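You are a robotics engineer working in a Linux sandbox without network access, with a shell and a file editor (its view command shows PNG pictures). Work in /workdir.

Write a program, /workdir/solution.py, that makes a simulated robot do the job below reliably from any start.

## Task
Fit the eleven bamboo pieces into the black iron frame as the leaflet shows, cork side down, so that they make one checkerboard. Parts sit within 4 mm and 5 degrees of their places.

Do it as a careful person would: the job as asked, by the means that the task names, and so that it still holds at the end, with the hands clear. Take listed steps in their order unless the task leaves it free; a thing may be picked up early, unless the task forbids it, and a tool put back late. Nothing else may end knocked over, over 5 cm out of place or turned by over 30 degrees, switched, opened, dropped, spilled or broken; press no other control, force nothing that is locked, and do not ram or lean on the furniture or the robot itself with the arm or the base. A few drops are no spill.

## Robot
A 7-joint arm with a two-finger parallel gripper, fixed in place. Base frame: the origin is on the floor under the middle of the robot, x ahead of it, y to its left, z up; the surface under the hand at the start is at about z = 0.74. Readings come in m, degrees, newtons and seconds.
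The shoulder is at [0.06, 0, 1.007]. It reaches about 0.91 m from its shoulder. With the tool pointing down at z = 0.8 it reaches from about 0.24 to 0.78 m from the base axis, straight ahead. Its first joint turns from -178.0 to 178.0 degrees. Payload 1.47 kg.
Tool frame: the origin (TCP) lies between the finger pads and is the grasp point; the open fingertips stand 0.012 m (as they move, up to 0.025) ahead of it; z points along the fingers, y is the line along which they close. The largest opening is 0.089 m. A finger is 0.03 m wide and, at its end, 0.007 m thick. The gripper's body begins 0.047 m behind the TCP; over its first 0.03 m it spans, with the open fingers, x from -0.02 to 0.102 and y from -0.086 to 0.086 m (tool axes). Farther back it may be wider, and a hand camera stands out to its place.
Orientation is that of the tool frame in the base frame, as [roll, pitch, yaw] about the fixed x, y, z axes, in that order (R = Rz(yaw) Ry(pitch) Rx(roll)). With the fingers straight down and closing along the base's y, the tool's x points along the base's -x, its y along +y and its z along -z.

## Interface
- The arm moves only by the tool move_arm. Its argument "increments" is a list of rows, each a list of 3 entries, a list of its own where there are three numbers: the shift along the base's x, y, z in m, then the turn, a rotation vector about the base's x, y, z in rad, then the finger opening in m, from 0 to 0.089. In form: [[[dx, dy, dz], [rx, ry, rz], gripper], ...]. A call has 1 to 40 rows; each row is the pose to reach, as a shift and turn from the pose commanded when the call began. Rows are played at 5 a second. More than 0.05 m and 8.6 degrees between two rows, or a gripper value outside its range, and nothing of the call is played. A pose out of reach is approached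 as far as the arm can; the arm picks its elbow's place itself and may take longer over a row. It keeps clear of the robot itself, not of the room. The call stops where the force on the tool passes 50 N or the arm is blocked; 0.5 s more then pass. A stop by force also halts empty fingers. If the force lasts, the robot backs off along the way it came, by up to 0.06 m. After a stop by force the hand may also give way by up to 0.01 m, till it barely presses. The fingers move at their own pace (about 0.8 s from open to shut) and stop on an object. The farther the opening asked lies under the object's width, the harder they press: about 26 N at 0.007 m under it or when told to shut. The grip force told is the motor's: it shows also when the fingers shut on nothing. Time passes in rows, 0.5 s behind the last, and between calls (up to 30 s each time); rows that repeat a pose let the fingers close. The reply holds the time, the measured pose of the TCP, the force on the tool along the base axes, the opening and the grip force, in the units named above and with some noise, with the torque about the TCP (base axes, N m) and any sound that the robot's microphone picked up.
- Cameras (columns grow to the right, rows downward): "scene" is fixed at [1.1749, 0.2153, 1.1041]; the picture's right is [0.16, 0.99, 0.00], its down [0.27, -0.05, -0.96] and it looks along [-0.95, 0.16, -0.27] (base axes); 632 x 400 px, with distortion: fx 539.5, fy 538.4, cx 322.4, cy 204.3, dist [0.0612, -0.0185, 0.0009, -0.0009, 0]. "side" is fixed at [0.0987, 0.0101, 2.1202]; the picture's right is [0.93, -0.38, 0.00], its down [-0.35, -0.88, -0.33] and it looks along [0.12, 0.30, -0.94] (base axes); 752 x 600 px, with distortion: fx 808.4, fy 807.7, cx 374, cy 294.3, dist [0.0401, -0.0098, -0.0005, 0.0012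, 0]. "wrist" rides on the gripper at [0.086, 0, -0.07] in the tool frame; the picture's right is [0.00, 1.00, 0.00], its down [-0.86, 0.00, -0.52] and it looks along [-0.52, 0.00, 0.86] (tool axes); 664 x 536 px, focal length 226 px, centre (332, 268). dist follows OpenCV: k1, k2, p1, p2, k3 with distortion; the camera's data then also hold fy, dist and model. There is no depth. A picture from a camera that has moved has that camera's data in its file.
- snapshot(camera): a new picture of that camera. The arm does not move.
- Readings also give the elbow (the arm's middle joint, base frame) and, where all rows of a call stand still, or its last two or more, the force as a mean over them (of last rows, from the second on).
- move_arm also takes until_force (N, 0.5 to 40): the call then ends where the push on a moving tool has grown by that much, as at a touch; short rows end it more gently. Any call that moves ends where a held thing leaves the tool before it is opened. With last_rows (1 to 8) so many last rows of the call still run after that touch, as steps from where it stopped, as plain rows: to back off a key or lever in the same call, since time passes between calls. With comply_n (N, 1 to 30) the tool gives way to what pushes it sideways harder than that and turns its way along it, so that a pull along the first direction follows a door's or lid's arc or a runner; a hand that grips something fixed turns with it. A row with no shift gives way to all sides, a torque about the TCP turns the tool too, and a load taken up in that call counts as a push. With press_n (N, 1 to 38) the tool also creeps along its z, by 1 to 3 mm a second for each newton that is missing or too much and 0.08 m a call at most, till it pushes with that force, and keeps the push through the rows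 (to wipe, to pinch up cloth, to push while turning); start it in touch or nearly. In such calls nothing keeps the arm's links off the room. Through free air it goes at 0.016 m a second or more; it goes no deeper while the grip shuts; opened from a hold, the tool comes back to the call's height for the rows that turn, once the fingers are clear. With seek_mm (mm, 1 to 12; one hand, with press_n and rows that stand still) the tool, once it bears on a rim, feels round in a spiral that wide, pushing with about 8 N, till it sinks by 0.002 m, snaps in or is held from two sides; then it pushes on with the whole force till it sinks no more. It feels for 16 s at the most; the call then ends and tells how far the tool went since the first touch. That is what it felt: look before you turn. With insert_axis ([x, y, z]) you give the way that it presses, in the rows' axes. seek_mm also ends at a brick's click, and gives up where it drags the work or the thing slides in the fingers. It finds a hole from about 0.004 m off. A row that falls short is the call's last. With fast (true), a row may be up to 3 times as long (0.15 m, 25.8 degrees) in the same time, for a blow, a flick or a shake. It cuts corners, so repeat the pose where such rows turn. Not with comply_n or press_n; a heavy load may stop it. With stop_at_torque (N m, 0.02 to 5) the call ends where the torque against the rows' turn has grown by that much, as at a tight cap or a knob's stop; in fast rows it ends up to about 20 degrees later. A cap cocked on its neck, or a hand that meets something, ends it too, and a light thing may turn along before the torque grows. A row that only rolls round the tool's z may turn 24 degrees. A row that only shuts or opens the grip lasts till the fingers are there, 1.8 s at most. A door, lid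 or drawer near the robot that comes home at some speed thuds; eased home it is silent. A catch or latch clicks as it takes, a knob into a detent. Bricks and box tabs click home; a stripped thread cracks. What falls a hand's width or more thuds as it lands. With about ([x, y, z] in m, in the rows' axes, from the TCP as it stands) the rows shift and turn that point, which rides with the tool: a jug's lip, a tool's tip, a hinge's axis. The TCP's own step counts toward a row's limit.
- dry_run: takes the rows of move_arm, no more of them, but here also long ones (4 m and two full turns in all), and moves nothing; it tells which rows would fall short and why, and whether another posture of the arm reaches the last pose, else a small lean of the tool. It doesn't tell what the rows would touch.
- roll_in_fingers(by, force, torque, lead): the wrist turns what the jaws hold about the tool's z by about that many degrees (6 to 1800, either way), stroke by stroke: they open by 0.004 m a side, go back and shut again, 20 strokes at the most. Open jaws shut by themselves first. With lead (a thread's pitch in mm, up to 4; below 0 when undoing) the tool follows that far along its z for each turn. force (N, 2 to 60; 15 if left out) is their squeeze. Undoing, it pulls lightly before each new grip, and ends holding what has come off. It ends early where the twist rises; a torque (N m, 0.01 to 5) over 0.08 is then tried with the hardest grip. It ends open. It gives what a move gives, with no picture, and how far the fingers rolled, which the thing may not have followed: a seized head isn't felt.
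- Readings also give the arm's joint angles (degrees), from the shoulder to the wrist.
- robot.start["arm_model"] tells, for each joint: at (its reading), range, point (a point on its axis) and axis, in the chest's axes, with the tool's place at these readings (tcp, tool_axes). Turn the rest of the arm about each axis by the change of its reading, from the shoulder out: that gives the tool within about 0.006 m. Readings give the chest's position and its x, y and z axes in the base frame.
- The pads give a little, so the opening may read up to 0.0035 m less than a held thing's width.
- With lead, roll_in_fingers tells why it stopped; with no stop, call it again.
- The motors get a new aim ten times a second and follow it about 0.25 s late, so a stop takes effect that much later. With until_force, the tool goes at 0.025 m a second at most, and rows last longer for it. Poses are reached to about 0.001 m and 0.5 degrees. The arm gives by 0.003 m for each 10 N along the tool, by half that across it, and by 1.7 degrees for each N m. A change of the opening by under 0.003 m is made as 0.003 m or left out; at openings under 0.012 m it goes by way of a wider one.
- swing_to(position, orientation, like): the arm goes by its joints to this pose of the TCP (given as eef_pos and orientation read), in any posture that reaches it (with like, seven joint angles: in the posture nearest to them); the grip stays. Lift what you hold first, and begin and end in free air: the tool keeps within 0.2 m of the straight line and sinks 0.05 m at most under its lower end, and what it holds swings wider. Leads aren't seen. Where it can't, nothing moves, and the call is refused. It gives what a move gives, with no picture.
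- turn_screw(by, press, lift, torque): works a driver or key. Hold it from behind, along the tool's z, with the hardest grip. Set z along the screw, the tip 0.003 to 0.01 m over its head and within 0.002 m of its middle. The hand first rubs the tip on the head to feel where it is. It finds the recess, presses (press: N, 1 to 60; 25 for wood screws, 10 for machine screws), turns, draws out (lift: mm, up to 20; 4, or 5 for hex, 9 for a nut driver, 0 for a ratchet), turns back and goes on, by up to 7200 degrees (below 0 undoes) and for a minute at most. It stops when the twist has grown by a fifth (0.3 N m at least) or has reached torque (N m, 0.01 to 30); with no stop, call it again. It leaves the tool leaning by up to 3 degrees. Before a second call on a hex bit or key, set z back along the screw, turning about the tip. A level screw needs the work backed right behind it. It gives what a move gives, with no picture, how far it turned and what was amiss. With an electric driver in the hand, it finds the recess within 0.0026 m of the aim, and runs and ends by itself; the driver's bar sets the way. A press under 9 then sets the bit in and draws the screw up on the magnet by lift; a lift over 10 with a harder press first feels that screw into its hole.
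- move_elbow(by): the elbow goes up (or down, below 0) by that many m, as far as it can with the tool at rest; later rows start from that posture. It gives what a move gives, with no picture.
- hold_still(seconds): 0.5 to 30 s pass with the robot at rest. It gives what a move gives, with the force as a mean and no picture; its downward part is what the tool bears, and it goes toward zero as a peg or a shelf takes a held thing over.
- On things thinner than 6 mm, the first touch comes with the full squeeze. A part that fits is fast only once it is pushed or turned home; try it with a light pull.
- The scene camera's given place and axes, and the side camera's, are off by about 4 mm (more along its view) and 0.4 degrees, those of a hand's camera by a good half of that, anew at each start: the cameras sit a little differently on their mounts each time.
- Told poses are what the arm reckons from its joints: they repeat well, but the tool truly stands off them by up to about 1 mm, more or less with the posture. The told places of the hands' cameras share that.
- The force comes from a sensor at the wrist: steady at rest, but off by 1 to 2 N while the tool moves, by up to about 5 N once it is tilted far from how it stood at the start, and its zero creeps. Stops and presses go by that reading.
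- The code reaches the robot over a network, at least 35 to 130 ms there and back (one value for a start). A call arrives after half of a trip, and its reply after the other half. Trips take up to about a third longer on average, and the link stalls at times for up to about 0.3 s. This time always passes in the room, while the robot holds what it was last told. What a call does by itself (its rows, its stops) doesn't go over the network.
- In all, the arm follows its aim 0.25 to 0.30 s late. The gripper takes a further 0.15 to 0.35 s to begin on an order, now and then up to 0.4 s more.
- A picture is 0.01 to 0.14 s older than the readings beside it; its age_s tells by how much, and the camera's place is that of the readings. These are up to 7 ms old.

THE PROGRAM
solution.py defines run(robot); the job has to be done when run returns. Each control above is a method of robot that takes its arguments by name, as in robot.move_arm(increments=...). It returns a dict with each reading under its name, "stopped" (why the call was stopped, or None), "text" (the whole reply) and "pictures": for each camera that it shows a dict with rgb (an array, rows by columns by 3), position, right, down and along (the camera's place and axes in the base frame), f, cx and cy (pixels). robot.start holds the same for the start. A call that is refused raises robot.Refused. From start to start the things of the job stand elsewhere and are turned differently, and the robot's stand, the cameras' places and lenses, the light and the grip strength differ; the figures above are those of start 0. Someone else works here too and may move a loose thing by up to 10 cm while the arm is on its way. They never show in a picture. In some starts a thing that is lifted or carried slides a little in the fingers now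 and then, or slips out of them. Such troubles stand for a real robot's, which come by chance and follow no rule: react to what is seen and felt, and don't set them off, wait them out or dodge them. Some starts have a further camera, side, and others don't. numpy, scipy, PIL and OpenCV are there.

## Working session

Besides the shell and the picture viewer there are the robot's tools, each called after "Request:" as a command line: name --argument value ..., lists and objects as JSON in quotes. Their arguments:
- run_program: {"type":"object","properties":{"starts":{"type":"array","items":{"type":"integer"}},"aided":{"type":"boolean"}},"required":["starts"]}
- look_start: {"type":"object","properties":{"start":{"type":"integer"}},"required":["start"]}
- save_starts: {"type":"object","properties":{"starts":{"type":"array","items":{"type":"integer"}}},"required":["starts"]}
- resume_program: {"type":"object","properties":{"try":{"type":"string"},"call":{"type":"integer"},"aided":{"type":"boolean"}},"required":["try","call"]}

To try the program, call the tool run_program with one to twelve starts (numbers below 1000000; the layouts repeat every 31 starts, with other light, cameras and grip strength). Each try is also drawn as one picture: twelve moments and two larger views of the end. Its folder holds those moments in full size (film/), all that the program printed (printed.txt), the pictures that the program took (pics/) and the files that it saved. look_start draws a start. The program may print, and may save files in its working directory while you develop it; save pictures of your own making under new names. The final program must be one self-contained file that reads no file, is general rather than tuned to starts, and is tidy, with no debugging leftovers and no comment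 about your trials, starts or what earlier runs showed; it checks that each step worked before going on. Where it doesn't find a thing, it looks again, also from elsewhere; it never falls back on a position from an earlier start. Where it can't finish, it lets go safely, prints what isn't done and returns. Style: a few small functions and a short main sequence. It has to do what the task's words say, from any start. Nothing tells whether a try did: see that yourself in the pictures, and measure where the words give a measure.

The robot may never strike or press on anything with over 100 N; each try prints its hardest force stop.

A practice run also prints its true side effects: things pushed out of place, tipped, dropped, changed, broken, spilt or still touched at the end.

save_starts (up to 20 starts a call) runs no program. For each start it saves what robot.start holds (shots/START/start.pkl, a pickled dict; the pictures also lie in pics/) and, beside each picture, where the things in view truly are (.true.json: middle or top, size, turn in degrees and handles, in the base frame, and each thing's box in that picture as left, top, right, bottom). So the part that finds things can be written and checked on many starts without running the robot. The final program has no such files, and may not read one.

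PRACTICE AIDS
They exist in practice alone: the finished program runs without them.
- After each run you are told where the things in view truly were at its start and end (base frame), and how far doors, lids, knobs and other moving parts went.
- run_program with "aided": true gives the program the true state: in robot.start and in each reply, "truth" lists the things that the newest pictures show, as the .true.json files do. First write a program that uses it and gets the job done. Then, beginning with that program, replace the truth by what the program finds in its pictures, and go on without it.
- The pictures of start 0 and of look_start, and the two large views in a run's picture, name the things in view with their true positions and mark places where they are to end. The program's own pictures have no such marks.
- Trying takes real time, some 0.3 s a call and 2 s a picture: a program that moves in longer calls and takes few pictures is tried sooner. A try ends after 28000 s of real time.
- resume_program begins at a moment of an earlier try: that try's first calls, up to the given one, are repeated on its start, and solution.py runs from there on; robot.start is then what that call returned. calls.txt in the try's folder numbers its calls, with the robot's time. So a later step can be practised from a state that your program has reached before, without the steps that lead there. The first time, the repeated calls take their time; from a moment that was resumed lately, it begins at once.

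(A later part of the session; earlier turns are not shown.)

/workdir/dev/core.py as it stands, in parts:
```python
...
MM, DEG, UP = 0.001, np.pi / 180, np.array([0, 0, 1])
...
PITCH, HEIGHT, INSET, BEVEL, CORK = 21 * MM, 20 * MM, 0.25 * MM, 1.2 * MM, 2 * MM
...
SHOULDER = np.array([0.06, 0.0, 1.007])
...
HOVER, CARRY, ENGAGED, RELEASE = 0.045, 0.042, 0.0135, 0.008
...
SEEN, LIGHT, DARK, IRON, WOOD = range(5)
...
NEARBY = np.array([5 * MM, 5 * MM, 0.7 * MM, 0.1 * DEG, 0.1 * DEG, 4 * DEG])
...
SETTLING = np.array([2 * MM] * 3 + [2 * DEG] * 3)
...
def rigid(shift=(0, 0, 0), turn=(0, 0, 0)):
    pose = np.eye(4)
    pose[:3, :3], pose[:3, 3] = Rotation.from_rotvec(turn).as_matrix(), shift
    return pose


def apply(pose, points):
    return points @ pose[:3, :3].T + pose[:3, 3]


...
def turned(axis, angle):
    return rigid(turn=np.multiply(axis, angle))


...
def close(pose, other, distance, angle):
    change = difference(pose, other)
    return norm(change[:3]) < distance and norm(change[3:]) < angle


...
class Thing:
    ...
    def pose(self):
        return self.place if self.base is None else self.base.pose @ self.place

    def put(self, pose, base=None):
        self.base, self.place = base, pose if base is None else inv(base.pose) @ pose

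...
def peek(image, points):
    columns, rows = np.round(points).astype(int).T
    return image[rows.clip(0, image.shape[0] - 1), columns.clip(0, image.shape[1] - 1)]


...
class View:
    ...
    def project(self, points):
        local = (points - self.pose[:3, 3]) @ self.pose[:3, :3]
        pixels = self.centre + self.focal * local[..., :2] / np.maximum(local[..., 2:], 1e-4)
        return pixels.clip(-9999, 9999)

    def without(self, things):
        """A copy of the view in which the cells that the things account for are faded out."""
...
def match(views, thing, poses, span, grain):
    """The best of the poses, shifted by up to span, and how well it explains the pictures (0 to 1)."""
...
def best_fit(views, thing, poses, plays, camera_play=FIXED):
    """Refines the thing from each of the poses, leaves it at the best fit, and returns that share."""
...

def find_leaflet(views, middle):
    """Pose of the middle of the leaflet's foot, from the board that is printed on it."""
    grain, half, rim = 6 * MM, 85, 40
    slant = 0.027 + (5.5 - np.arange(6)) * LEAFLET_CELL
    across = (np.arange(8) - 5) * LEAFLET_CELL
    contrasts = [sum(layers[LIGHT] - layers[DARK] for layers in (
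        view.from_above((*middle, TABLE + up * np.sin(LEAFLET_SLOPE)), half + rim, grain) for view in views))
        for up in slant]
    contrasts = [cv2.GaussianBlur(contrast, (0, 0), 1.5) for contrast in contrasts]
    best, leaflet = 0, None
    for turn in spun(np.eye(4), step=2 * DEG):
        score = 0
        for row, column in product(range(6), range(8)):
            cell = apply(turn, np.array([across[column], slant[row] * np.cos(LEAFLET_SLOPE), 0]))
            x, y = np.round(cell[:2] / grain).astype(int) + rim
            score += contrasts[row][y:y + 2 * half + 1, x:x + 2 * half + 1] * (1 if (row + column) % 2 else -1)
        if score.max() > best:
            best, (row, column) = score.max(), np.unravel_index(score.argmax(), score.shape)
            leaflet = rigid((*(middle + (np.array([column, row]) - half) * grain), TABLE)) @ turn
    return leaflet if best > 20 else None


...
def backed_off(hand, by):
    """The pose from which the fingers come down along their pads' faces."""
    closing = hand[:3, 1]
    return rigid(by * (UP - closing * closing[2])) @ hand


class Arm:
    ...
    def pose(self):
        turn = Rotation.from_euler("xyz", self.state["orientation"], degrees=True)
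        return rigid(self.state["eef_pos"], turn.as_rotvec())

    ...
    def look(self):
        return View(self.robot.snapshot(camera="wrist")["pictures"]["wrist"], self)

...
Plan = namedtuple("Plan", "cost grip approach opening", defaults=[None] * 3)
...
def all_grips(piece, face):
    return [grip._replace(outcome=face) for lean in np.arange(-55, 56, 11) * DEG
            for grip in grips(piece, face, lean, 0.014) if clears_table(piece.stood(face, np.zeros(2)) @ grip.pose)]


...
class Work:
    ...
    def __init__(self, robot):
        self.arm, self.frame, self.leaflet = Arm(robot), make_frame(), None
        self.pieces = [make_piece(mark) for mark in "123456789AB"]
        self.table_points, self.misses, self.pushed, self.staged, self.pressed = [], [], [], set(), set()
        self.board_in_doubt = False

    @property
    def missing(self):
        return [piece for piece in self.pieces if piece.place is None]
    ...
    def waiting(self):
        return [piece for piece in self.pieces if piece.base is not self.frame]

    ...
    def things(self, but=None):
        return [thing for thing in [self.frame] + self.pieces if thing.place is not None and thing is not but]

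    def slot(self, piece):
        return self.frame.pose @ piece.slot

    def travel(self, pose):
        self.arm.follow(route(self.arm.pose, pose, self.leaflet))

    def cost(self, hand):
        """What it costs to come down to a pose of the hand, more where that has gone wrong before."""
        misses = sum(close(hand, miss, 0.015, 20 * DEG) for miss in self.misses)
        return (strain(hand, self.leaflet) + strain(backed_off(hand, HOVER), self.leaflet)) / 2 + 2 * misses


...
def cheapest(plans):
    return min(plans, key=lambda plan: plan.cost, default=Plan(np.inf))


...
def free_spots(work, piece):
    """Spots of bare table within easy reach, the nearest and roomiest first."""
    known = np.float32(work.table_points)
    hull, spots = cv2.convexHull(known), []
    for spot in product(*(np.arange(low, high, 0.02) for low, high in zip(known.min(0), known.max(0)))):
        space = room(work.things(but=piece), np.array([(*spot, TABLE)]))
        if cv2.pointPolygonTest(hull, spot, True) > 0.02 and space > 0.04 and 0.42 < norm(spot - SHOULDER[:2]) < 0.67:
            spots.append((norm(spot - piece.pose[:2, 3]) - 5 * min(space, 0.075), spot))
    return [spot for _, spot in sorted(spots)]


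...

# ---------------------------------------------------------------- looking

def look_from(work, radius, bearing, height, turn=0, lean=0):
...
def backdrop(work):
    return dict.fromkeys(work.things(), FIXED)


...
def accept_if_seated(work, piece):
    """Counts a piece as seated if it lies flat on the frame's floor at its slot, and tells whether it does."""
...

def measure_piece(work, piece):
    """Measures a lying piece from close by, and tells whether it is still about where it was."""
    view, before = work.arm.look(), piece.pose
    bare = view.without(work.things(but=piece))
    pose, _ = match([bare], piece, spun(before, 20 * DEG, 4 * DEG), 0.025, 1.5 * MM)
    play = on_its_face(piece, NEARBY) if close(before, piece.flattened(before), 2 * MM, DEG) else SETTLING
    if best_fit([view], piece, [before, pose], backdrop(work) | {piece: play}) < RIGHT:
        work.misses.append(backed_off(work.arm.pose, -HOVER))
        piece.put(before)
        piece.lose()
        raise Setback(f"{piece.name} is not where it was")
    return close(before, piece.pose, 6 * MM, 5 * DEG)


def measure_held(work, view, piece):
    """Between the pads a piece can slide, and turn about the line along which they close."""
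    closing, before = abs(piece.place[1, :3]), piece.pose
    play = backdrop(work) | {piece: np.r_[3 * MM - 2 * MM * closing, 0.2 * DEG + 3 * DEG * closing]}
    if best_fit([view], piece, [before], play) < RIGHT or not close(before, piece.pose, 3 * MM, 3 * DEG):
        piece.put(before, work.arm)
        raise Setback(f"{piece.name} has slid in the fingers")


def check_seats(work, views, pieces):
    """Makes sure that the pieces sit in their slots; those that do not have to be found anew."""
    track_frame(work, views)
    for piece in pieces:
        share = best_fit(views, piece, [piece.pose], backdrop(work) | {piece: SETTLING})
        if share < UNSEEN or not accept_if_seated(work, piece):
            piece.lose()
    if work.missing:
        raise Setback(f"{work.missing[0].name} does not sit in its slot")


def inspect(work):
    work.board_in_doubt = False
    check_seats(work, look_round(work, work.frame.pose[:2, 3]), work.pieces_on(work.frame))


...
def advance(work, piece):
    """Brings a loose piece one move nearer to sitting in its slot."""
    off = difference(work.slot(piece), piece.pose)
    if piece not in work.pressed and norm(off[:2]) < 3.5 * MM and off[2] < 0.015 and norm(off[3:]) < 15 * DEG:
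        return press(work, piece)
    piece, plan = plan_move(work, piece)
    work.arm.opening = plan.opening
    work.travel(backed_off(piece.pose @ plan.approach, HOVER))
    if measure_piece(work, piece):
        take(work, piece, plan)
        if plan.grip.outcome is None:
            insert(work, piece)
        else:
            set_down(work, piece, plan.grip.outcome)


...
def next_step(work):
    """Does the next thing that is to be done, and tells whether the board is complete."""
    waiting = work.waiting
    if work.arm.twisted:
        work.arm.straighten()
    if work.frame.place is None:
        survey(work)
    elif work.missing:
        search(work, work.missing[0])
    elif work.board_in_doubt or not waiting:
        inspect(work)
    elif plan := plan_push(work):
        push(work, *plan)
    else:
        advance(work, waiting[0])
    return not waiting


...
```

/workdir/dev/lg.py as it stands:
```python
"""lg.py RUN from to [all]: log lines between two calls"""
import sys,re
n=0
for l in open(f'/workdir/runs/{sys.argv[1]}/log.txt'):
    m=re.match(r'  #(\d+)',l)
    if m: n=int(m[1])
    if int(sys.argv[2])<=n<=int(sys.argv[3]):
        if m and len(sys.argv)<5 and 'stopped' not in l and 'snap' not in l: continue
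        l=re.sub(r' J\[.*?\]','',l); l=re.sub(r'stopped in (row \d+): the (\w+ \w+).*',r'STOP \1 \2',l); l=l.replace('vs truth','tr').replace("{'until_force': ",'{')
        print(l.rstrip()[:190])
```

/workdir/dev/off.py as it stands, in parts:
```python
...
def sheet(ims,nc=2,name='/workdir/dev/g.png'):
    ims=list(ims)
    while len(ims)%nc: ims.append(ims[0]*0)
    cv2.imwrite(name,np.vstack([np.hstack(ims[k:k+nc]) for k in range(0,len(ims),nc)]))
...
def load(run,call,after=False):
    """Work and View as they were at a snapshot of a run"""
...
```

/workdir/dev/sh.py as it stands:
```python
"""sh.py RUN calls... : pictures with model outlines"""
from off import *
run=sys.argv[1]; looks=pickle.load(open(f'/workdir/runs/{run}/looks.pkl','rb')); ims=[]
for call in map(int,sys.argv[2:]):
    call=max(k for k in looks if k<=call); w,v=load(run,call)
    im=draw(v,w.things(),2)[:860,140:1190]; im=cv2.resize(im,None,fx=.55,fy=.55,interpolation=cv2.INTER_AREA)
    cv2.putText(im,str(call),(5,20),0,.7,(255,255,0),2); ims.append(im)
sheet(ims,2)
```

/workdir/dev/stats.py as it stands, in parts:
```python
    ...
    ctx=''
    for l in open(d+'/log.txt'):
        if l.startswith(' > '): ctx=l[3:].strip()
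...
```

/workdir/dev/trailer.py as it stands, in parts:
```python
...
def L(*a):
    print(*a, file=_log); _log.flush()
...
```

```bash
cd /workdir/dev; python lg.py 026_start145 250 300 all | cut -c1-175 | head -90
```

```text
  #250 snapshot
  #251 move n12  t455 pos [0.4431, 0.4394, 0.9198] ori [-179.8, 0.2, 118.8] g89.0/0 F[-0.1, -0.3, -0.3]
  #252 snapshot
    stock missing []
== plan piece 9 cost 5.8 width 84 grip [  0. -11.  24.]: r0.61 az45 turn85 lean-22 -> r0.55 az67 turn-159 lean-22 TIP STAGE (0.3s)
  #253 move n5  t457 pos [0.4936, 0.4337, 0.8089] ori [-179.8, 22.0, 130.1] g89.0/0 F[0.2, -0.1, -0.1]
 > measure_piece
  #254 snapshot
    fit piece 9 n2 0.93 moved [0.86 0.02 0.42 | 0.00 -0.00 -0.16]  tr [ 0.8 -0.3  0.4] yaw -0.4 tilt 90 mytilt 0
 > take
  #255 move n2  t458 pos [0.4951, 0.4343, 0.7856] ori [179.7, 21.8, 129.4] g89.0/0 F[0.1, -0.3, 0.3]
  #256 move n11 {5} t461 pos [0.4948, 0.4344, 0.7642] ori [179.7, 21.8, 129.4] g89.0/0 F[0.3, -0.2, 0.1]
  #257 move n3  t463 pos [0.4948, 0.4345, 0.7647] ori [179.7, 21.8, 129.4] g83.5/27 F[0.0, -0.2, 0.4]
  #258 move n3  t464 pos [0.4944, 0.4343, 0.8147] ori [179.7, 21.8, 129.4] g83.5/27 F[0.0, -0.2, -0.3]
 > set_down
    resting place [0.494 0.433 0.75 ] hand [ 0.61 42.84  0.77 87.16 58.   -0.  ] 0.5s
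  #259 move n12  t468 pos [0.5089, 0.4163, 0.8157] ori [-179.9, -58.1, 130.1] g83.5/27 F[-0.8, 0.0, -1.5]
  #260 move n8 {3} t469 pos [0.5081, 0.4162, 0.7911] ori [-179.6, -58.0, 130.0] g72.3/0 F[-0.6, -0.4, -1.3] STOP row 6 held thing
  #261 move n14 {3} t473 pos [0.5086, 0.4163, 0.7649] ori [-179.8, -58.0, 130.2] g75.5/0 F[-0.7, -0.5, -1.0]
  #262 move n3  t474 pos [0.5082, 0.4164, 0.7646] ori [-179.9, -58.0, 130.2] g83.5/0 F[-1.0, -0.3, -0.9]
  #263 move n2  t475 pos [0.5077, 0.4162, 0.7999] ori [-179.8, -57.9, 130.1] g83.5/0 F[-0.7, -0.4, -1.2]
 > search
  #264 move n22  t480 pos [0.5074, 0.3768, 0.9149] ori [180.0, -2.5, -23.4] g88.3/0 F[-0.5, -0.2, -0.4]
  #265 move n2  t481 pos [0.5067, 0.3742, 0.9196] ori [180.0, -0.2, -29.7] g88.3/0 F[-0.1, -0.4, -0.1]
  #266 snapshot
  #267 move n11  t484 pos [0.4373, 0.3769, 0.9197] ori [-179.9, 0.0, 45.1] g88.3/0 F[0.1, -0.2, -0.2]
  #268 snapshot
  #269 move n11  t487 pos [0.4369, 0.4453, 0.9199] ori [-179.9, 0.2, 119.4] g88.3/0 F[-0.2, -0.3, -0.4]
  #270 snapshot
    stock missing []
== plan piece 9 cost 1.7 width 21 grip [-0. -0. 33.]: r0.61 az37 turn2 lean0 -> r0.56 az68 turn111 lean0 SLOT (3.0s)
  #271 move n12  t493 pos [0.5457, 0.3685, 0.8183] ori [179.9, 0.1, 39.7] g36.5/0 F[-0.3, -0.5, -0.2]
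 > measure_piece
  #272 snapshot
    fit piece 9 n2 0.83 moved [-0.54 -0.20 0.00 | -0.00 0.00 0.26]  tr [-0.2 -0.8  0. ] yaw -0.2 tilt 90 mytilt 0
 > take
  #273 move n2  t495 pos [0.545, 0.3702, 0.7931] ori [180.0, -0.1, 39.8] g36.5/0 F[-0.1, 0.0, 0.1]
  #274 move n11 {5} t497 pos [0.5437, 0.369, 0.7737] ori [180.0, -0.1, 39.8] g36.5/0 F[-0.1, -0.3, -0.1]
  #275 move n3  t500 pos [0.5437, 0.369, 0.7736] ori [180.0, -0.1, 39.8] g19.8/22 F[0.0, -0.3, -0.3]
  #276 move n3  t501 pos [0.5438, 0.3692, 0.824] ori [179.9, -0.2, 39.8] g11.2/0 F[-0.3, -0.3, -0.7] STOP row 3 held thing
! take setback: STOP row 3 held thing
! next_step setback: STOP row 3 held thing
 > recover
  #277 move n3  t502 pos [0.544, 0.3691, 0.8238] ori [179.9, -0.1, 39.8] g19.2/0 F[-0.1, -0.1, -0.6]
  #278 move n1  t503 pos [0.5432, 0.3693, 0.8392] ori [179.9, -0.1, 39.8] g19.2/0 F[-0.2, -0.1, -0.3]
 > search
  #279 move n12  t506 pos [0.55, 0.31, 0.9207] ori [-179.8, 0.0, -37.6] g89.0/0 F[-0.2, -0.4, -0.4]
  #280 snapshot
  #281 move n11  t509 pos [0.4811, 0.3213, 0.9201] ori [179.9, -0.1, 37.3] g89.0/0 F[-0.1, -0.4, -0.3]
  #282 snapshot
  #283 move n11  t512 pos [0.4888, 0.3909, 0.9196] ori [179.9, 0.2, 112.3] g89.0/0 F[-0.3, -0.6, -0.3]
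  #284 snapshot
    stock missing []
== plan piece 9 cost 1.7 width 21 grip [-0. -0. 33.]: r0.61 az37 turn13 lean0 -> r0.56 az68 turn111 lean0 SLOT (2.9s)
  #285 move n10  t518 pos [0.5477, 0.3609, 0.8187] ori [-179.8, -0.1, 49.9] g36.5/0 F[-0.2, -0.2, -0.1]
 > measure_piece
  #286 snapshot
    fit piece 9 n2 0.89 moved [-0.20 -0.33 0.11 | -0.00 0.00 -0.19]  tr [ 0.1 -1.1  0.1] yaw -0.3 tilt 90 mytilt 0
 > take
  #287 move n2  t519 pos [0.547, 0.3604, 0.7927] ori [179.9, -0.1, 49.7] g36.5/0 F[-0.5, -0.5, -0.2]
  #288 move n10 {5} t522 pos [0.5469, 0.3613, 0.7736] ori [179.9, -0.1, 49.7] g36.5/0 F[-0.1, -0.4, -0.4]
  #289 move n3  t524 pos [0.5469, 0.3613, 0.7738] ori [179.9, -0.1, 49.7] g19.8/22 F[-0.2, -0.4, -0.2]
  #290 move n3  t525 pos [0.5468, 0.3612, 0.8237] ori [179.9, -0.1, 49.7] g11.2/0 F[-0.3, -0.8, -0.1] STOP row 3 held thing
! take setback: STOP row 3 held thing
! next_step setback: STOP row 3 held thing
 > recover
  #291 move n3  t526 pos [0.547, 0.361, 0.8239] ori [179.9, -0.1, 49.7] g19.2/0 F[-0.1, -0.4, -0.1]
  #292 move n1  t527 pos [0.5465, 0.3618, 0.8395] ori [179.9, -0.1, 49.7] g19.2/0 F[-0.3, -0.4, -0.3]
 > search
  #293 move n13  t530 pos [0.5507, 0.3016, 0.9205] ori [-179.9, 0.0, -38.2] g88.3/0 F[-0.1, -0.4, -0.6]
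  #294 snapshot
  #295 move n11  t533 pos [0.4825, 0.3137, 0.9203] ori [179.8, -0.2, 36.5] g88.3/0 F[0.1, -0.4, -0.6]
  #296 snapshot
  #297 move n12  t536 pos [0.4916, 0.3816, 0.9193] ori [-180.0, 0.2, 111.4] g88.3/0 F[-0.1, -0.3, -0.1]
  #298 snapshot
    stock missing [('piece 9', [0.173, 0.207, 0.034], 140)]
    fit piece 9 n6 0.65 moved [470.01 -394.19 54.90 | -64.21 77.76 -100.25]  tr [579.6 -82.6 769.6] yaw 19.9 tilt 140 mytilt 84
    fit piece 9 n1 0.29 moved [-1.19 0.54 -0.00 | 0.00 0.00 -0.16]  tr [578.4 -82.1 716.2] yaw 19.7 tilt 140 mytilt 90
== plan piece 9 cost 1.0 width 20 grip [  3. -24.  10.]: r0.70 az10 turn-125 lean4 -> r0.54 az67 turn-98 lean-41 STAGE (1.2s)
  #299 move n22  t546 pos [0.6853, 0.223, 0.8862] ori [-176.0, -2.5, -49.2] g35.5/0 F[-0.1, -0.5, -0.4]
  #300 move n10  t549 pos [0.748, 0.1299, 0.8711] ori [-174.5, -4.1, -114.8] g35.5/0 F[0.0, -0.2, -0.2]
 > measure_piece
```

```bash
cd /workdir/dev; cat > tilt.py <<'EOF'
"""tilt.py RUNPREFIX...: true tilts of the pieces at the last look"""
import sys,glob,pickle
for pre in sys.argv[1:]:
  for d in sorted(glob.glob(f'/workdir/runs/{pre}*')):
    try: L=pickle.load(open(d+'/looks.pkl','rb'))
    except Exception: continue
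    T=L[max(L)]['truth']; bad={n:t.get('tilt') for n,t in T.items() if 'bamboo' in n and t.get('tilt',0)>2}
    if bad: print(d.split('/')[-1],bad)
EOF
python tilt.py 013 014 015 016 017 018 019 025 026; python sh.py 026_start145 272 286 284 298; ls ../runs/026_start145; grep -n "^ *2[789][0-9]\b" ../runs/026_start145/calls.txt | cut -c1-200 | head -5
```

```text
014_start2 {'long bamboo piece': 90, 'hooked bamboo piece': 180}
014_start4 {'long bamboo piece': 90}
014_start6 {'long bamboo piece': 90}
015_start2 {'long bamboo piece': 90}
015_start3 {'long bamboo piece': 180}
016_start3 {'long bamboo piece': 90}
016_start7 {'long bamboo piece': 90}
017_start13 {'long bamboo piece': 90}
019_start56 {'crooked bamboo piece': 159}
019_start61 {'long bamboo piece': 90}
019_start62 {'long bamboo piece': 90}
026_start131 {'long bamboo piece': 90}
026_start143 {'long bamboo piece': 90}
026_start145 {'long bamboo piece': 123}
calls.txt
film
film.png
log.txt
looks.pkl
pics
printed.txt
solution.py
270:270 487.0 s snapshot
271:271 493.4 s move_arm
272:272 493.4 s snapshot
273:273 494.6 s move_arm
274:274 497.4 s move_arm
```

View /workdir/dev/g.png

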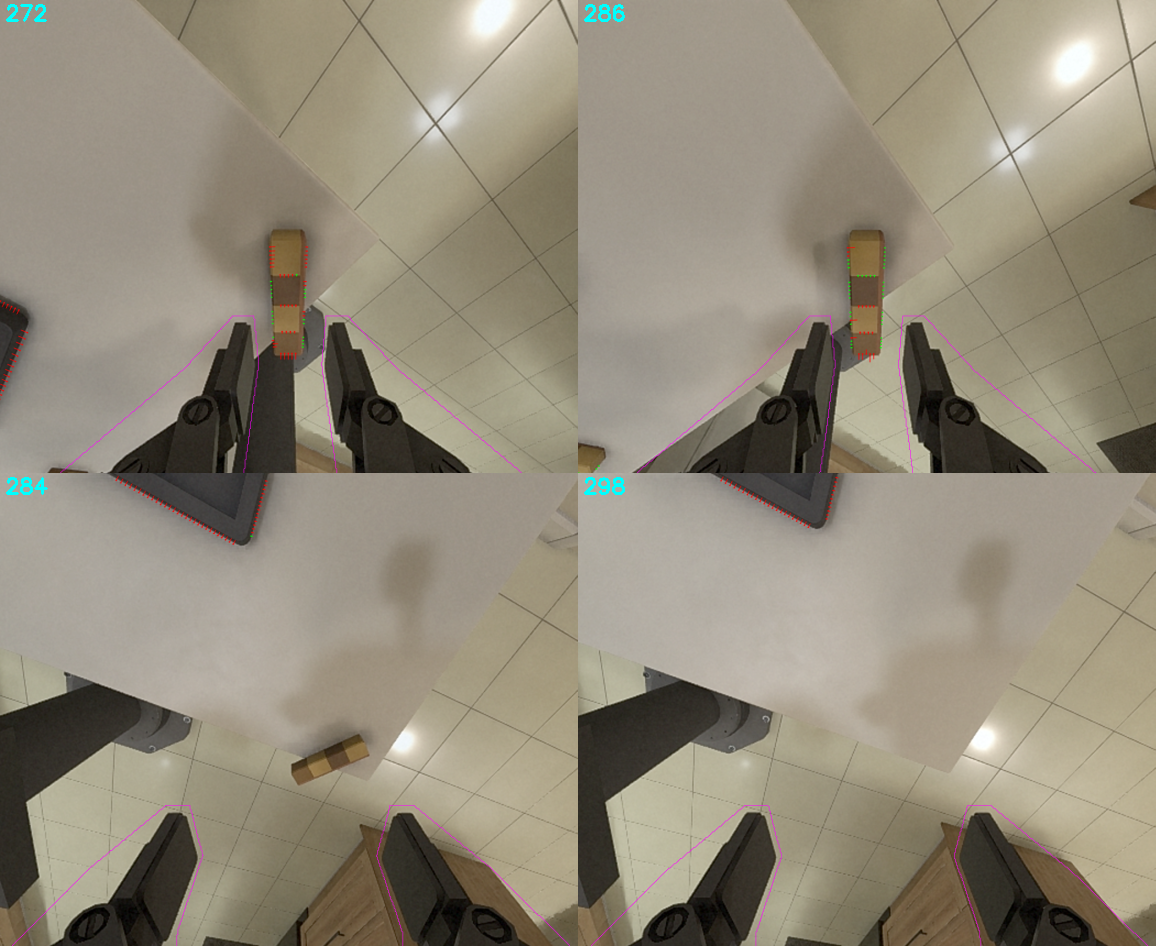

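```bash
cd /workdir/dev
python - <<'EOF'
import json,glob,collections
c=collections.Counter()
for f in glob.glob('/workdir/shots/*/pics/*.true.json'):
    d=json.load(open(f)); d=d if isinstance(d,list) else d.get('things',d)
    for t in d:
        if 'bamboo' in t['name']: c[t.get('tilt')]+=1
print(c)
EOF
cat > t29.py <<'EOF'
from off import *
import re
rows=[]
for d in sorted(glob.glob('/workdir/runs/0*')):
    run=d.split('/')[-1]
    if run[:3] not in '013 014 015 016 017 018 019 025 026'.split(): continue
    try: looks=pickle.load(open(d+'/looks.pkl','rb'))
    except Exception: continue
    lines=open(d+'/log.txt').read().split('\n'); call=None; ctx=None
    for l in lines:
        if m:=re.match(r'\s+#(\d+) snapshot',l): call=int(m[1])
        if m:=re.match(r' > (\w+)',l): ctx=m[1]
        if m:=re.match(r'\s+fit piece 9 n(\d+) ([\d.]+) .* tilt (\d+) mytilt (\d+)',l):
            rows.append((run,call,ctx,float(m[2]),int(m[3]),int(m[4])))
pickle.dump(rows,open('bar_rows.pkl','wb'))
import collections
print(collections.Counter((r[2],round(r[4]/90),round(r[5]/90)) for r in rows if r[3]>.6))
sel=[r for r in rows if r[3]>.6 and r[2] in('measure_piece','insert','check_seats') and r[5]<5]
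side=[r for r in sel if 85<r[4]<95]; up=[r for r in sel if r[4]<5]
ims=[]
pick=[r for r in side if r[0] in('019_start61','026_start131')][:8]+[r for r in up if r[0] in('018_start17',)][:4]
for r in pick:
    w,v=load(r[0],r[1]); p=w.pieces[8]; pose=p.pose if p.place is not None else w.slot(p)
    c=v.project(apply(pose,np.array([0,0,.01]))).astype(int); im=cv2.copyMakeBorder((255*(v.rgb[:,:,::-1]/255)**.8).astype('u1'),200,200,200,200,0)
    im=cv2.resize(im[c[1]+200-100:c[1]+200+60,c[0]+200-40:c[0]+200+40],None,fx=2.6,fy=2.6,interpolation=cv2.INTER_CUBIC)
    cv2.putText(im,'%s %d t%d'%(r[2][:6],r[1],r[4]),(3,16),0,.55,(0,255,255),1); ims.append(im)
sheet(ims,6)
EOF
python t29.py
```

```text
Counter({0: 1155})
Counter({('check_seats', 0, 0): 76, ('measure_piece', 0, 0): 48, ('insert', 0, 0): 35, ('check_seats', 1, 0): 21, ('measure_piece', 1, 0): 20, ('insert', 1, 0): 13, ('search', 1, 1): 6, ('search', 0, 0): 4, ('search', 1, 0): 4, ('search', 2, 2): 3, ('search', 0, 1): 3, ('measure_piece', 0, 1): 3, ('measure_piece', 2, 2): 2, ('measure_piece', 2, 0): 2, ('measure_piece', 1, 1): 1, ('search', 2, 1): 1, ('search', 2, 0): 1})
```

View /workdir/dev/g.png

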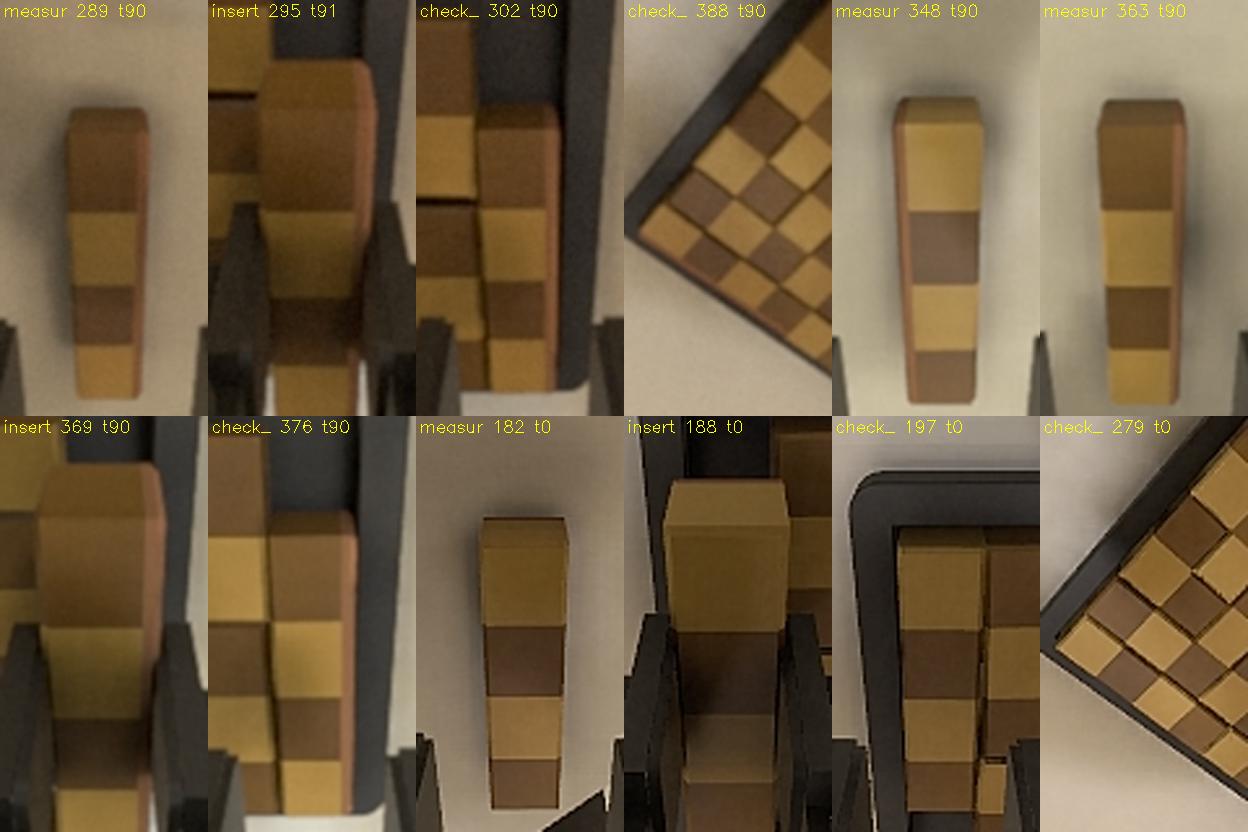

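```bash
cd /workdir/dev; cat > t30.py <<'EOF'
from off import *
rows=pickle.load(open('bar_rows.pkl','rb'))
print([r for r in rows if r[3]>.6 and round(r[4]/90)!=round(r[5]/90) and not (round(r[4]/90)==1 and r[5]<45)])
sel=[r for r in rows if r[3]>.6 and r[2] in('measure_piece','insert','check_seats') and r[5]<5 and (r[4]<5 or 85<r[4]<95)]
data=[]
for r in sel:
    w,v=load(r[0],r[1]); p=w.pieces[8]
    if p.place is None: continue
    best_fit([v],p,[p.pose],backdrop(w)|{p:SETTLING if p.base else NEARBY})
    level=np.log(v.rgb+3); ys=np.arange(-14,14.1,.5)*MM
    prof=np.zeros((2,len(ys),3)); 
    for b,(corners,tone) in zip(p.boxes,p.blocks):
        xs=b.mean(0)[0]+np.linspace(-7,7,8)*MM
        pts=apply(p.pose,np.dstack(np.meshgrid(xs,ys,[HEIGHT-.0005])))
        px=np.float32(v.project(pts)); prof[tone-1]+=cv2.remap(level,px,None,cv2.INTER_LINEAR).mean(1)/2
    data.append((r,norm(v.pose[:3,3]-p.pose[:3,3]),prof))
pickle.dump(data,open('bar_prof.pkl','wb'))
EOF
python t30.py; cat > t31.py <<'EOF'
import pickle,numpy as np,cv2
data=pickle.load(open('bar_prof.pkl','rb'))
W,H=400,260; im=np.full((H*3,W*3,3),255,'u1')
for r,d,prof in data:
    row=0 if r[2]=='measure_piece' else 1 if r[2]=='insert' or d<.16 else 2
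    red=prof[...,0]-prof[...,1]; warm=prof[...,0]-prof[...,2]
    q=red-.2*warm; mid=slice(20,37)
    cs=[(q[0]-q[0,mid].mean())*1000, (q[1]-q[1,mid].mean())*1000, (prof[0,:,1]-prof[1,:,1])/(prof[0,mid,1]-prof[1,mid,1]).mean()*100-50]
    for k,c in enumerate(cs):
        pts=np.c_[k*W+np.arange(len(c))*7, row*H+H*.65-np.clip(c,-90,165)].astype(np.int32)
        cv2.polylines(im,[pts],False,(0,0,255) if r[4]>45 else (200,120,0),1,cv2.LINE_AA)
for k in range(3):
    for y in (-10,10): cv2.line(im,(k*W+(y+14)*14,0),(k*W+(y+14)*14,H*3),(0,0,0))
cv2.imwrite('g.png',im)
EOF
python t31.py
```

```text
[('019_start61', 266, 'search', 0.96, 0, 79), ('019_start61', 269, 'measure_piece', 0.95, 0, 79), ('019_start62', 244, 'search', 0.97, 31, 55), ('019_start62', 246, 'measure_piece', 0.91, 31, 56), ('025_start153', 282, 'search', 0.96, 45, 48), ('025_start153', 284, 'measure_piece', 0.96, 45, 48), ('026_start145', 298, 'search', 0.65, 140, 84), ('026_start145', 312, 'search', 0.82, 140, 2), ('026_start145', 314, 'measure_piece', 0.69, 140, 2), ('026_start145', 316, 'measure_piece', 0.74, 140, 3)]
```

View /workdir/dev/g.png

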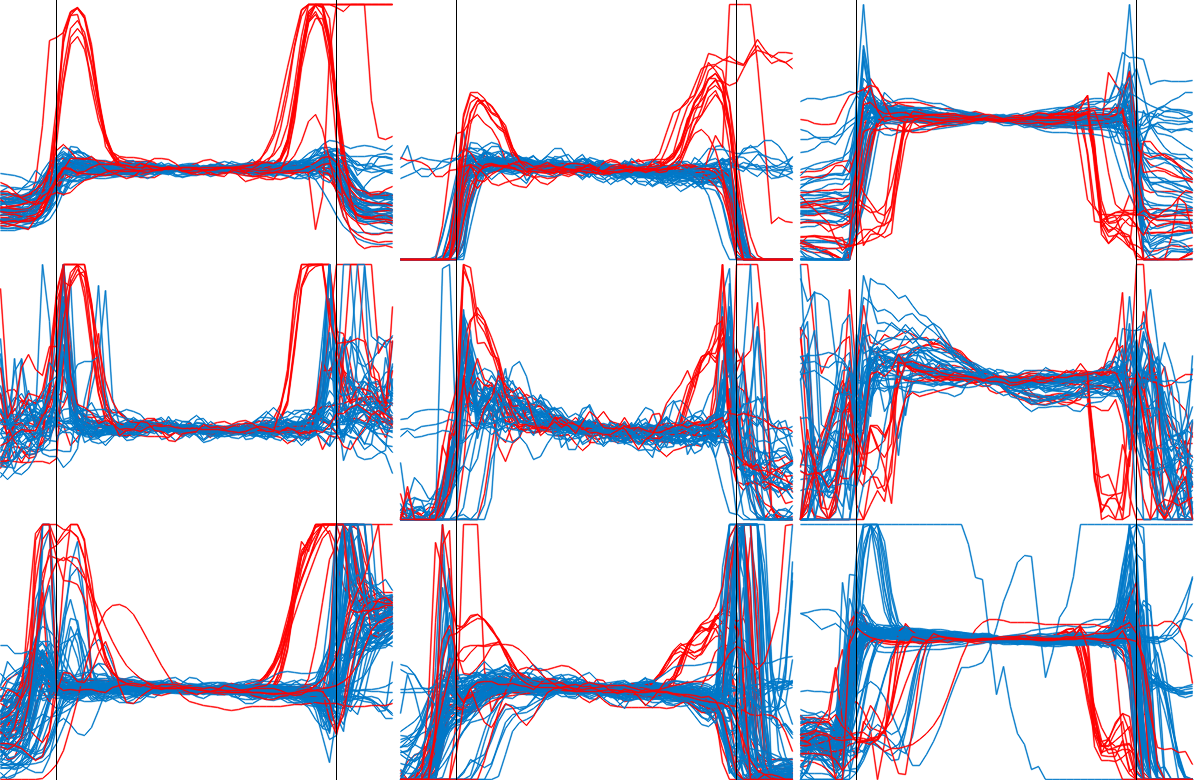

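```bash
cd /workdir/dev; cat > ed13.py <<'EOF'
s = open("core.py").read()
def rep(a, b):
    global s
    assert s.count(a) == 1, (s.count(a), a)
    s = s.replace(a, b)
rep('''def find_leaflet(views, middle):''', '''def rolls(bar):
    """The straight piece's pose with each of its long faces for a top, the uppermost first."""
    axis = rigid(UP * HEIGHT / 2)
    poses = [bar.pose @ axis @ turned((1, 0, 0), quarter * np.pi / 2) @ inv(axis) for quarter in range(4)]
    return np.roll(poses, -np.argmax([pose[2, 2] for pose in poses]), axis=0)


def chequer_contrast(view, bar, pose, aside):
    """How much brighter the light cells are than the dark ones, on a line along the straight piece's top."""
    line = np.linspace((-7 * MM, aside, HEIGHT / 2), (7 * MM, aside, HEIGHT / 2), 9)
    return sum(np.log(peek(view.rgb, view.project(apply(pose, ends.mean(0) + line)))[:, 1].mean() + 3)
               * (1 if tone == LIGHT else -1) for ends, (_, tone) in zip(bar.boxes, bar.blocks))


def cork_pose(view, bar):
    """The straight piece's true pose: if it lies on its side, the cork shows as a plain strip along one edge."""
    upright, cork_left, _, cork_right = rolls(bar)
    left, middle, right = (chequer_contrast(view, bar, upright, aside * MM) for aside in (8.5, 0, -8.5))
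    return upright if min(left, right) > 0.55 * middle else cork_left if left < right else cork_right


def find_leaflet(views, middle):''')
rep('''        self.board_in_doubt = False

    @property
    def missing''', '''        self.bar = min(self.pieces, key=lambda piece: np.ptp(piece.boxes[..., 1]))
        self.board_in_doubt, self.cork_seen_at = False, np.eye(4)

    @property
    def missing''')
rep('''        if cv2.pointPolygonTest(hull, spot, True) > 0.02 and space > 0.04 and 0.42 < norm(spot - SHOULDER[:2]) < 0.67:
            spots.append((norm(spot - piece.pose[:2, 3]) - 5 * min(space, 0.075), spot))
''', '''        inland = cv2.pointPolygonTest(hull, spot, True)
        if inland > 0.02 and space > 0.04 and 0.42 < norm(spot - SHOULDER[:2]) < 0.67:
            spots.append((norm(spot - piece.pose[:2, 3]) - 5 * min(space, 0.075) - 3 * min(inland, 0.07), spot))
''')
rep('''    """Spots of bare table within easy reach, the nearest and roomiest first."""''',
    '''    """Spots of bare table within easy reach; those that are near, roomy and far from the edges come first."""''')
rep('''# ---------------------------------------------------------------- looking
''', '''def plan_cork_check(work):
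    """How to look along the straight piece, if it is next or seated and has moved since its cork was seen."""
    bar = work.bar
    if bar in work.waiting[1:] or bar.pose[2, 2] < -0.7 or close(work.cork_seen_at, bar.pose, 3 * MM, 5 * DEG):
        return None
    top = rolls(bar)[0]
    plan = cheapest(Plan(grip.cost + work.cost(top @ grip.pose), grip)
                    for grip in all_grips(bar, UPRIGHT) if grip.width < PITCH)
    return backed_off(top @ plan.grip.pose, HOVER) if plan.cost < np.inf else None


# ---------------------------------------------------------------- looking
''')
rep('''def measure_piece(work, piece):
    """Measures a lying piece from close by, and tells whether it is still about where it was."""
    view, before = work.arm.look(), piece.pose
    bare = view.without(work.things(but=piece))
''', '''def measure_piece(work, view, piece):
    """Measures a lying piece from close by, and tells whether it is still about where it was."""
    bare, before = view.without(work.things(but=piece)), piece.pose
''')
rep('''    if measure_piece(work, piece):
''', '''    if measure_piece(work, work.arm.look(), piece):
''')
rep('''def measure_held(''', '''def check_cork(work, lookout):
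    """Finds out on which face the straight piece lies, as three of them look alike from afar."""
    bar, work.arm.opening = work.bar, 0.05
    work.travel(lookout)
    view = work.arm.look()
    if measure_piece(work, view, bar):
        bar.put(cork_pose(view, bar))
        accept_if_seated(work, bar)
        work.cork_seen_at = bar.pose


def measure_held(''')
rep('''    elif work.board_in_doubt or not waiting:
        inspect(work)
''', '''    elif (lookout := plan_cork_check(work)) is not None:
        check_cork(work, lookout)
    elif work.board_in_doubt or not waiting:
        inspect(work)
        return not waiting
''')
rep('''        advance(work, waiting[0])
    return not waiting
''', '''        advance(work, waiting[0])
    return False
''')
open("core.py", "w").write(s)
EOF
python ed13.py
cat > t32.py <<'EOF'
from off import *
rows=pickle.load(open('bar_rows.pkl','rb'))
sel=[r for r in rows if r[3]>.6 and r[2] in('measure_piece','check_seats') and r[0]!='026_start145' or r[1] in (254,272,286) and r[0]=='026_start145']
out=[]
for r in sel:
    w,v=load(r[0],r[1]); p=w.bar
    if p.place is None or p.pose[2,2]<-.7: continue
    loc=apply(inv(rolls(p)[0]),v.pose[:3,3])
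    if abs(loc[1])>.02 or norm(loc)>.2: continue
    res=[]
    for k in (0,1,3):
        w,v=load(r[0],r[1]); p=w.bar; p.put(rolls(p)[k],p.base)
        try: ok=measure_piece(w,v,p)
        except Setback: res.append('lost'); continue
        up=rolls(p)[0]; c=[chequer_contrast(v,p,up,a*MM) for a in (8.5,0,-8.5)]
        q=cork_pose(v,p)
        res.append('%s c%.2f %.2f %.2f t%d'%(ok,c[1],c[0]/c[1],c[2]/c[1],np.arccos(np.clip(q[2,2],-1,1))/DEG))
        out.append((r[4],k,c[1],min(c[0],c[2])/c[1],r))
    if 5<r[4]<85 or 'lost' in res: print(r,res)
for name,f in (('upright',lambda t:t<5),('side',lambda t:85<t<95)):
    for k in (0,1,3):
        o=sorted([x for x in out if f(x[0]) and x[1]==k],key=lambda x:x[3])
        print(name,k,len(o),'contrast min %.2f'%min(x[2] for x in o),'ratio',np.round([x[3] for x in o[:4]+o[-4:]],2))
EOF
python t32.py
```

```text
upright 0 60 contrast min 0.78 ratio [0.55 0.79 0.82 0.85 1.08 1.09 1.1  1.11]
upright 1 60 contrast min 0.79 ratio [0.77 0.87 0.88 0.89 1.08 1.08 1.1  1.16]
upright 3 60 contrast min 0.78 ratio [-0.23  0.81  0.82  0.85  1.08  1.08  1.11  1.15]
side 0 25 contrast min 0.79 ratio [-1.01 -0.29 -0.24 -0.19  0.05  0.07  0.07  0.07]
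side 1 25 contrast min 0.78 ratio [-0.3  -0.27 -0.25 -0.18  0.06  0.06  0.07  0.08]
side 3 25 contrast min 0.79 ratio [-0.77 -0.35 -0.25 -0.22  0.05  0.05  0.66  0.75]
```

```bash
cd /workdir/dev; cat >> t32.py <<'EOF'
bad=[x for x in out if (x[0]<5 and x[3]<.8) or (85<x[0]<95 and x[3]>.3)]; ims=[]
for x in bad:
    r=x[4]; print(x)
    w,v=load(r[0],r[1]); p=w.bar; p.put(rolls(p)[x[1]],p.base); measure_piece(w,v,p); up=rolls(p)[0]
    sc=4; im=cv2.resize((255*(v.rgb[:,:,::-1]/255)**.8).astype('u1'),None,fx=sc,fy=sc,interpolation=cv2.INTER_CUBIC)
    for a in (-10.25,-8.5,8.5,10.25):
        for q in v.project(apply(up,np.linspace((-.04,a*MM,HEIGHT),(.04,a*MM,HEIGHT),15))): cv2.circle(im,tuple(((q+.5)*sc).astype(int)),1,(0,255,0) if abs(a)<9 else (255,255,0),-1)
    c=(v.project(apply(up,np.array([0,0,HEIGHT])))*sc).astype(int); ims.append(im[c[1]-380:c[1]+260,c[0]-120:c[0]+120])
sheet(ims,len(ims))
EOF
python t32.py | tail -n +7
```

```text
(90, 3, np.float32(1.0460229), np.float32(0.7470872), ('014_start2', 364, 'check_seats', 0.92, 90, 0))
(90, 3, np.float32(0.970134), np.float32(0.65857154), ('015_start2', 398, 'check_seats', 0.92, 90, 0))
(0, 3, np.float32(1.2816875), np.float32(-0.22896369), ('019_start58', 397, 'check_seats', 0.93, 0, 1))
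(0, 0, np.float32(0.84673786), np.float32(0.7894436), ('019_start62', 225, 'measure_piece', 0.96, 0, 0))
(0, 1, np.float32(0.8558817), np.float32(0.7691672), ('019_start62', 225, 'measure_piece', 0.96, 0, 0))
(0, 0, np.float32(0.971673), np.float32(0.5454159), ('025_start152', 306, 'check_seats', 0.93, 0, 0))
```

View /workdir/dev/g.png

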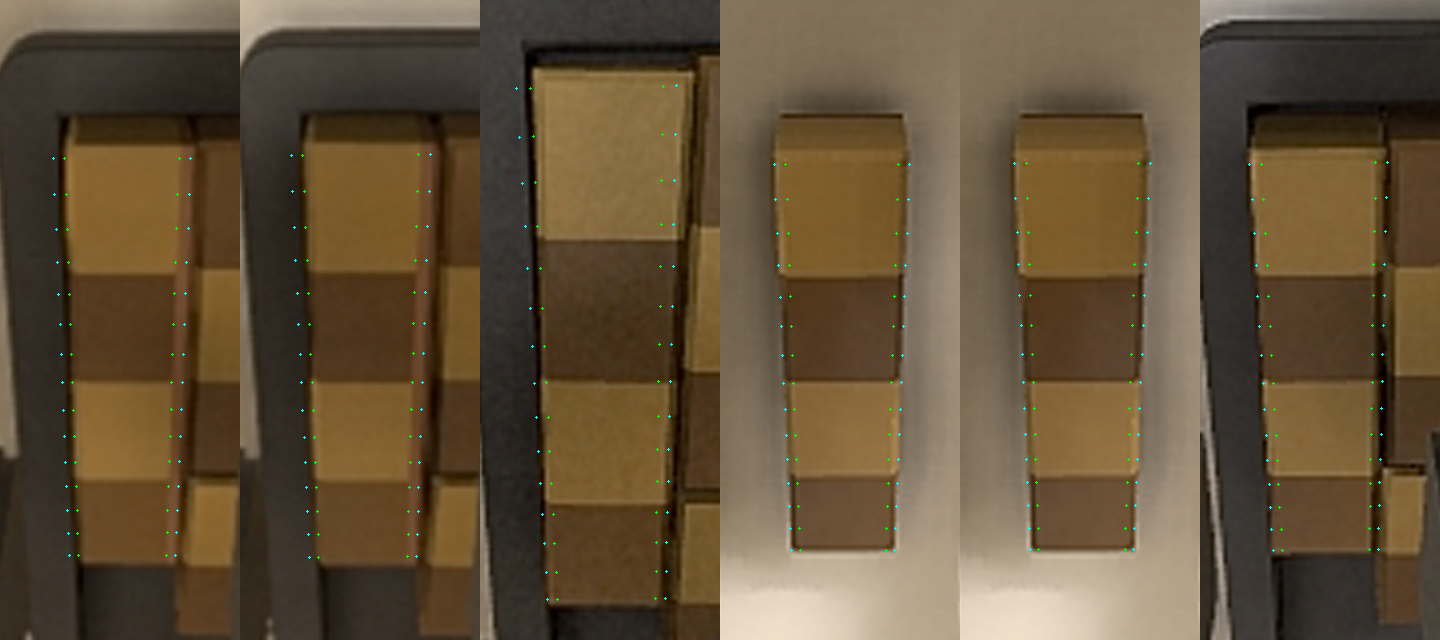

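```bash
cd /workdir/dev; cat > t33.py <<'EOF'
from off import *
rows=pickle.load(open('bar_rows.pkl','rb'))
sel=[r for r in rows if r[3]>.6 and r[2] in('measure_piece','check_seats') and r[0]!='026_start145' or r[1] in (254,272,286) and r[0]=='026_start145']
def strips(view,bar,pose):
    along=bar.boxes.mean(1)[:,:1]+np.linspace(-7*MM,7*MM,9)
    aside=np.arange(-13,13.1,.5)*MM
    pts=np.dstack(np.meshgrid(along.ravel(),aside,[HEIGHT]))
    col=cv2.remap(view.rgb,np.float32(view.project(apply(pose,pts))),None,cv2.INTER_LINEAR).reshape(len(aside),4,9,3).mean(2)
    light=col[20:33][:,[tone==LIGHT for _,tone in bar.blocks]].mean((0,1))
    red=(col[...,0]/light[0]-col[...,1]/light[1]).min(1)
    return red[aside>4*MM].max(),red[aside<-4*MM].max()
out=[]
for r in sel:
    w,v=load(r[0],r[1]); p=w.bar
    if p.place is None or p.pose[2,2]<-.7: continue
    loc=apply(inv(rolls(p)[0]),v.pose[:3,3])
    if abs(loc[1])>.02 or norm(loc)>.2: continue
    for k in (0,1,3):
        w,v=load(r[0],r[1]); p=w.bar; p.put(rolls(p)[k],p.base)
        try: ok=measure_piece(w,v,p)
        except Setback: continue
        a=strips(v,p,rolls(p)[0]); out.append((r[4],k,max(a),min(a),r))
for name,f in (('upright',lambda t:t<5),('side',lambda t:85<t<95)):
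    o=sorted([x for x in out if f(x[0])],key=lambda x:x[2])
    print(name,len(o),'max',np.round([x[2] for x in o[:7]+o[-7:]],3),'other side',np.round(max(x[3] for x in o),3))
EOF
python t33.py
```

```text
upright 180 max [-0.036 -0.035 -0.035 -0.02  -0.019 -0.018 -0.018  0.066  0.067  0.07
  0.071  0.072  0.076  0.084] other side 0.05
side 75 max [0.07  0.071 0.071 0.078 0.082 0.082 0.082 0.108 0.124 0.124 0.125 0.131
 0.132 0.132] other side 0.054
```

```bash
cd /workdir/dev; cat > t34.py <<'EOF'
from off import *
rows=pickle.load(open('bar_rows.pkl','rb'))
sel=[r for r in rows if r[3]>.6 and r[2] in('measure_piece','check_seats') and r[0]!='026_start145' or r[1] in (254,272,286) and r[0]=='026_start145']
def strips(view,bar,pose):
    along=bar.boxes.mean(1)[:,:1]+np.linspace(-7*MM,7*MM,9)
    aside=np.arange(-14,14.1,.25)*MM
    pts=np.dstack(np.meshgrid(along.ravel(),aside,[HEIGHT]))
    col=cv2.remap(view.rgb,np.float32(view.project(apply(pose,pts))),None,cv2.INTER_LINEAR).reshape(len(aside),4,9,3).mean(2)
    mid=abs(aside)<4*MM
    g=col[...,1]; c=g@np.array([1,-3,3,-1]); c/=c[mid].mean()
    light=col[mid][:,[tone==LIGHT for _,tone in bar.blocks]].mean((0,1))
    red=(col[...,0]/light[0]-col[...,1]/light[1]).min(1)
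    return (c>.5).sum()*.25, red[aside>0].max()-red[aside<0].max(), max(red)
out=[]
for r in sel:
    w,v=load(r[0],r[1]); p=w.bar
    if p.place is None or p.pose[2,2]<-.7: continue
    loc=apply(inv(rolls(p)[0]),v.pose[:3,3])
    if abs(loc[1])>.02 or norm(loc)>.2: continue
    for k in (0,1,3):
        w,v=load(r[0],r[1]); p=w.bar; p.put(rolls(p)[k],p.base)
        try: ok=measure_piece(w,v,p)
        except Setback: continue
        a=strips(v,p,rolls(p)[0]); out.append((r[4],k,*a,r))
pickle.dump(out,open('t34.pkl','wb'))
for name,f in (('upright',lambda t:t<5),('side',lambda t:85<t<95)):
  for ctx in ('measure_piece','check_seats'):
    o=sorted([x for x in out if f(x[0]) and x[-1][2]==ctx],key=lambda x:x[2])
    print(name,ctx,len(o),'W',np.round([x[2] for x in o[:7]+o[-7:]],2),'asym min %.3f max %.3f'%(min(abs(x[3]) for x in o),max(abs(x[3]) for x in o)))
EOF
python t34.py
```

```text
upright measure_piece 102 W [19.25 19.25 19.5  19.5  19.5  19.75 19.75 23.25 23.5  23.5  24.   24.
 24.25 24.25] asym min 0.000 max 0.039
upright check_seats 78 W [19.5  19.5  19.75 19.75 20.   20.   20.   20.5  20.5  20.75 20.75 21.25
 21.25 21.25] asym min 0.017 max 0.070
side measure_piece 45 W [16.5  16.5  16.5  16.5  16.75 16.75 16.75 17.25 17.25 17.25 17.25 19.
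 19.25 19.25] asym min 0.070 max 0.141
side check_seats 30 W [16.5  16.5  16.5  16.5  16.5  16.5  16.5  17.25 17.25 17.25 17.25 17.25
 17.5  17.5 ] asym min 0.028 max 0.092
```

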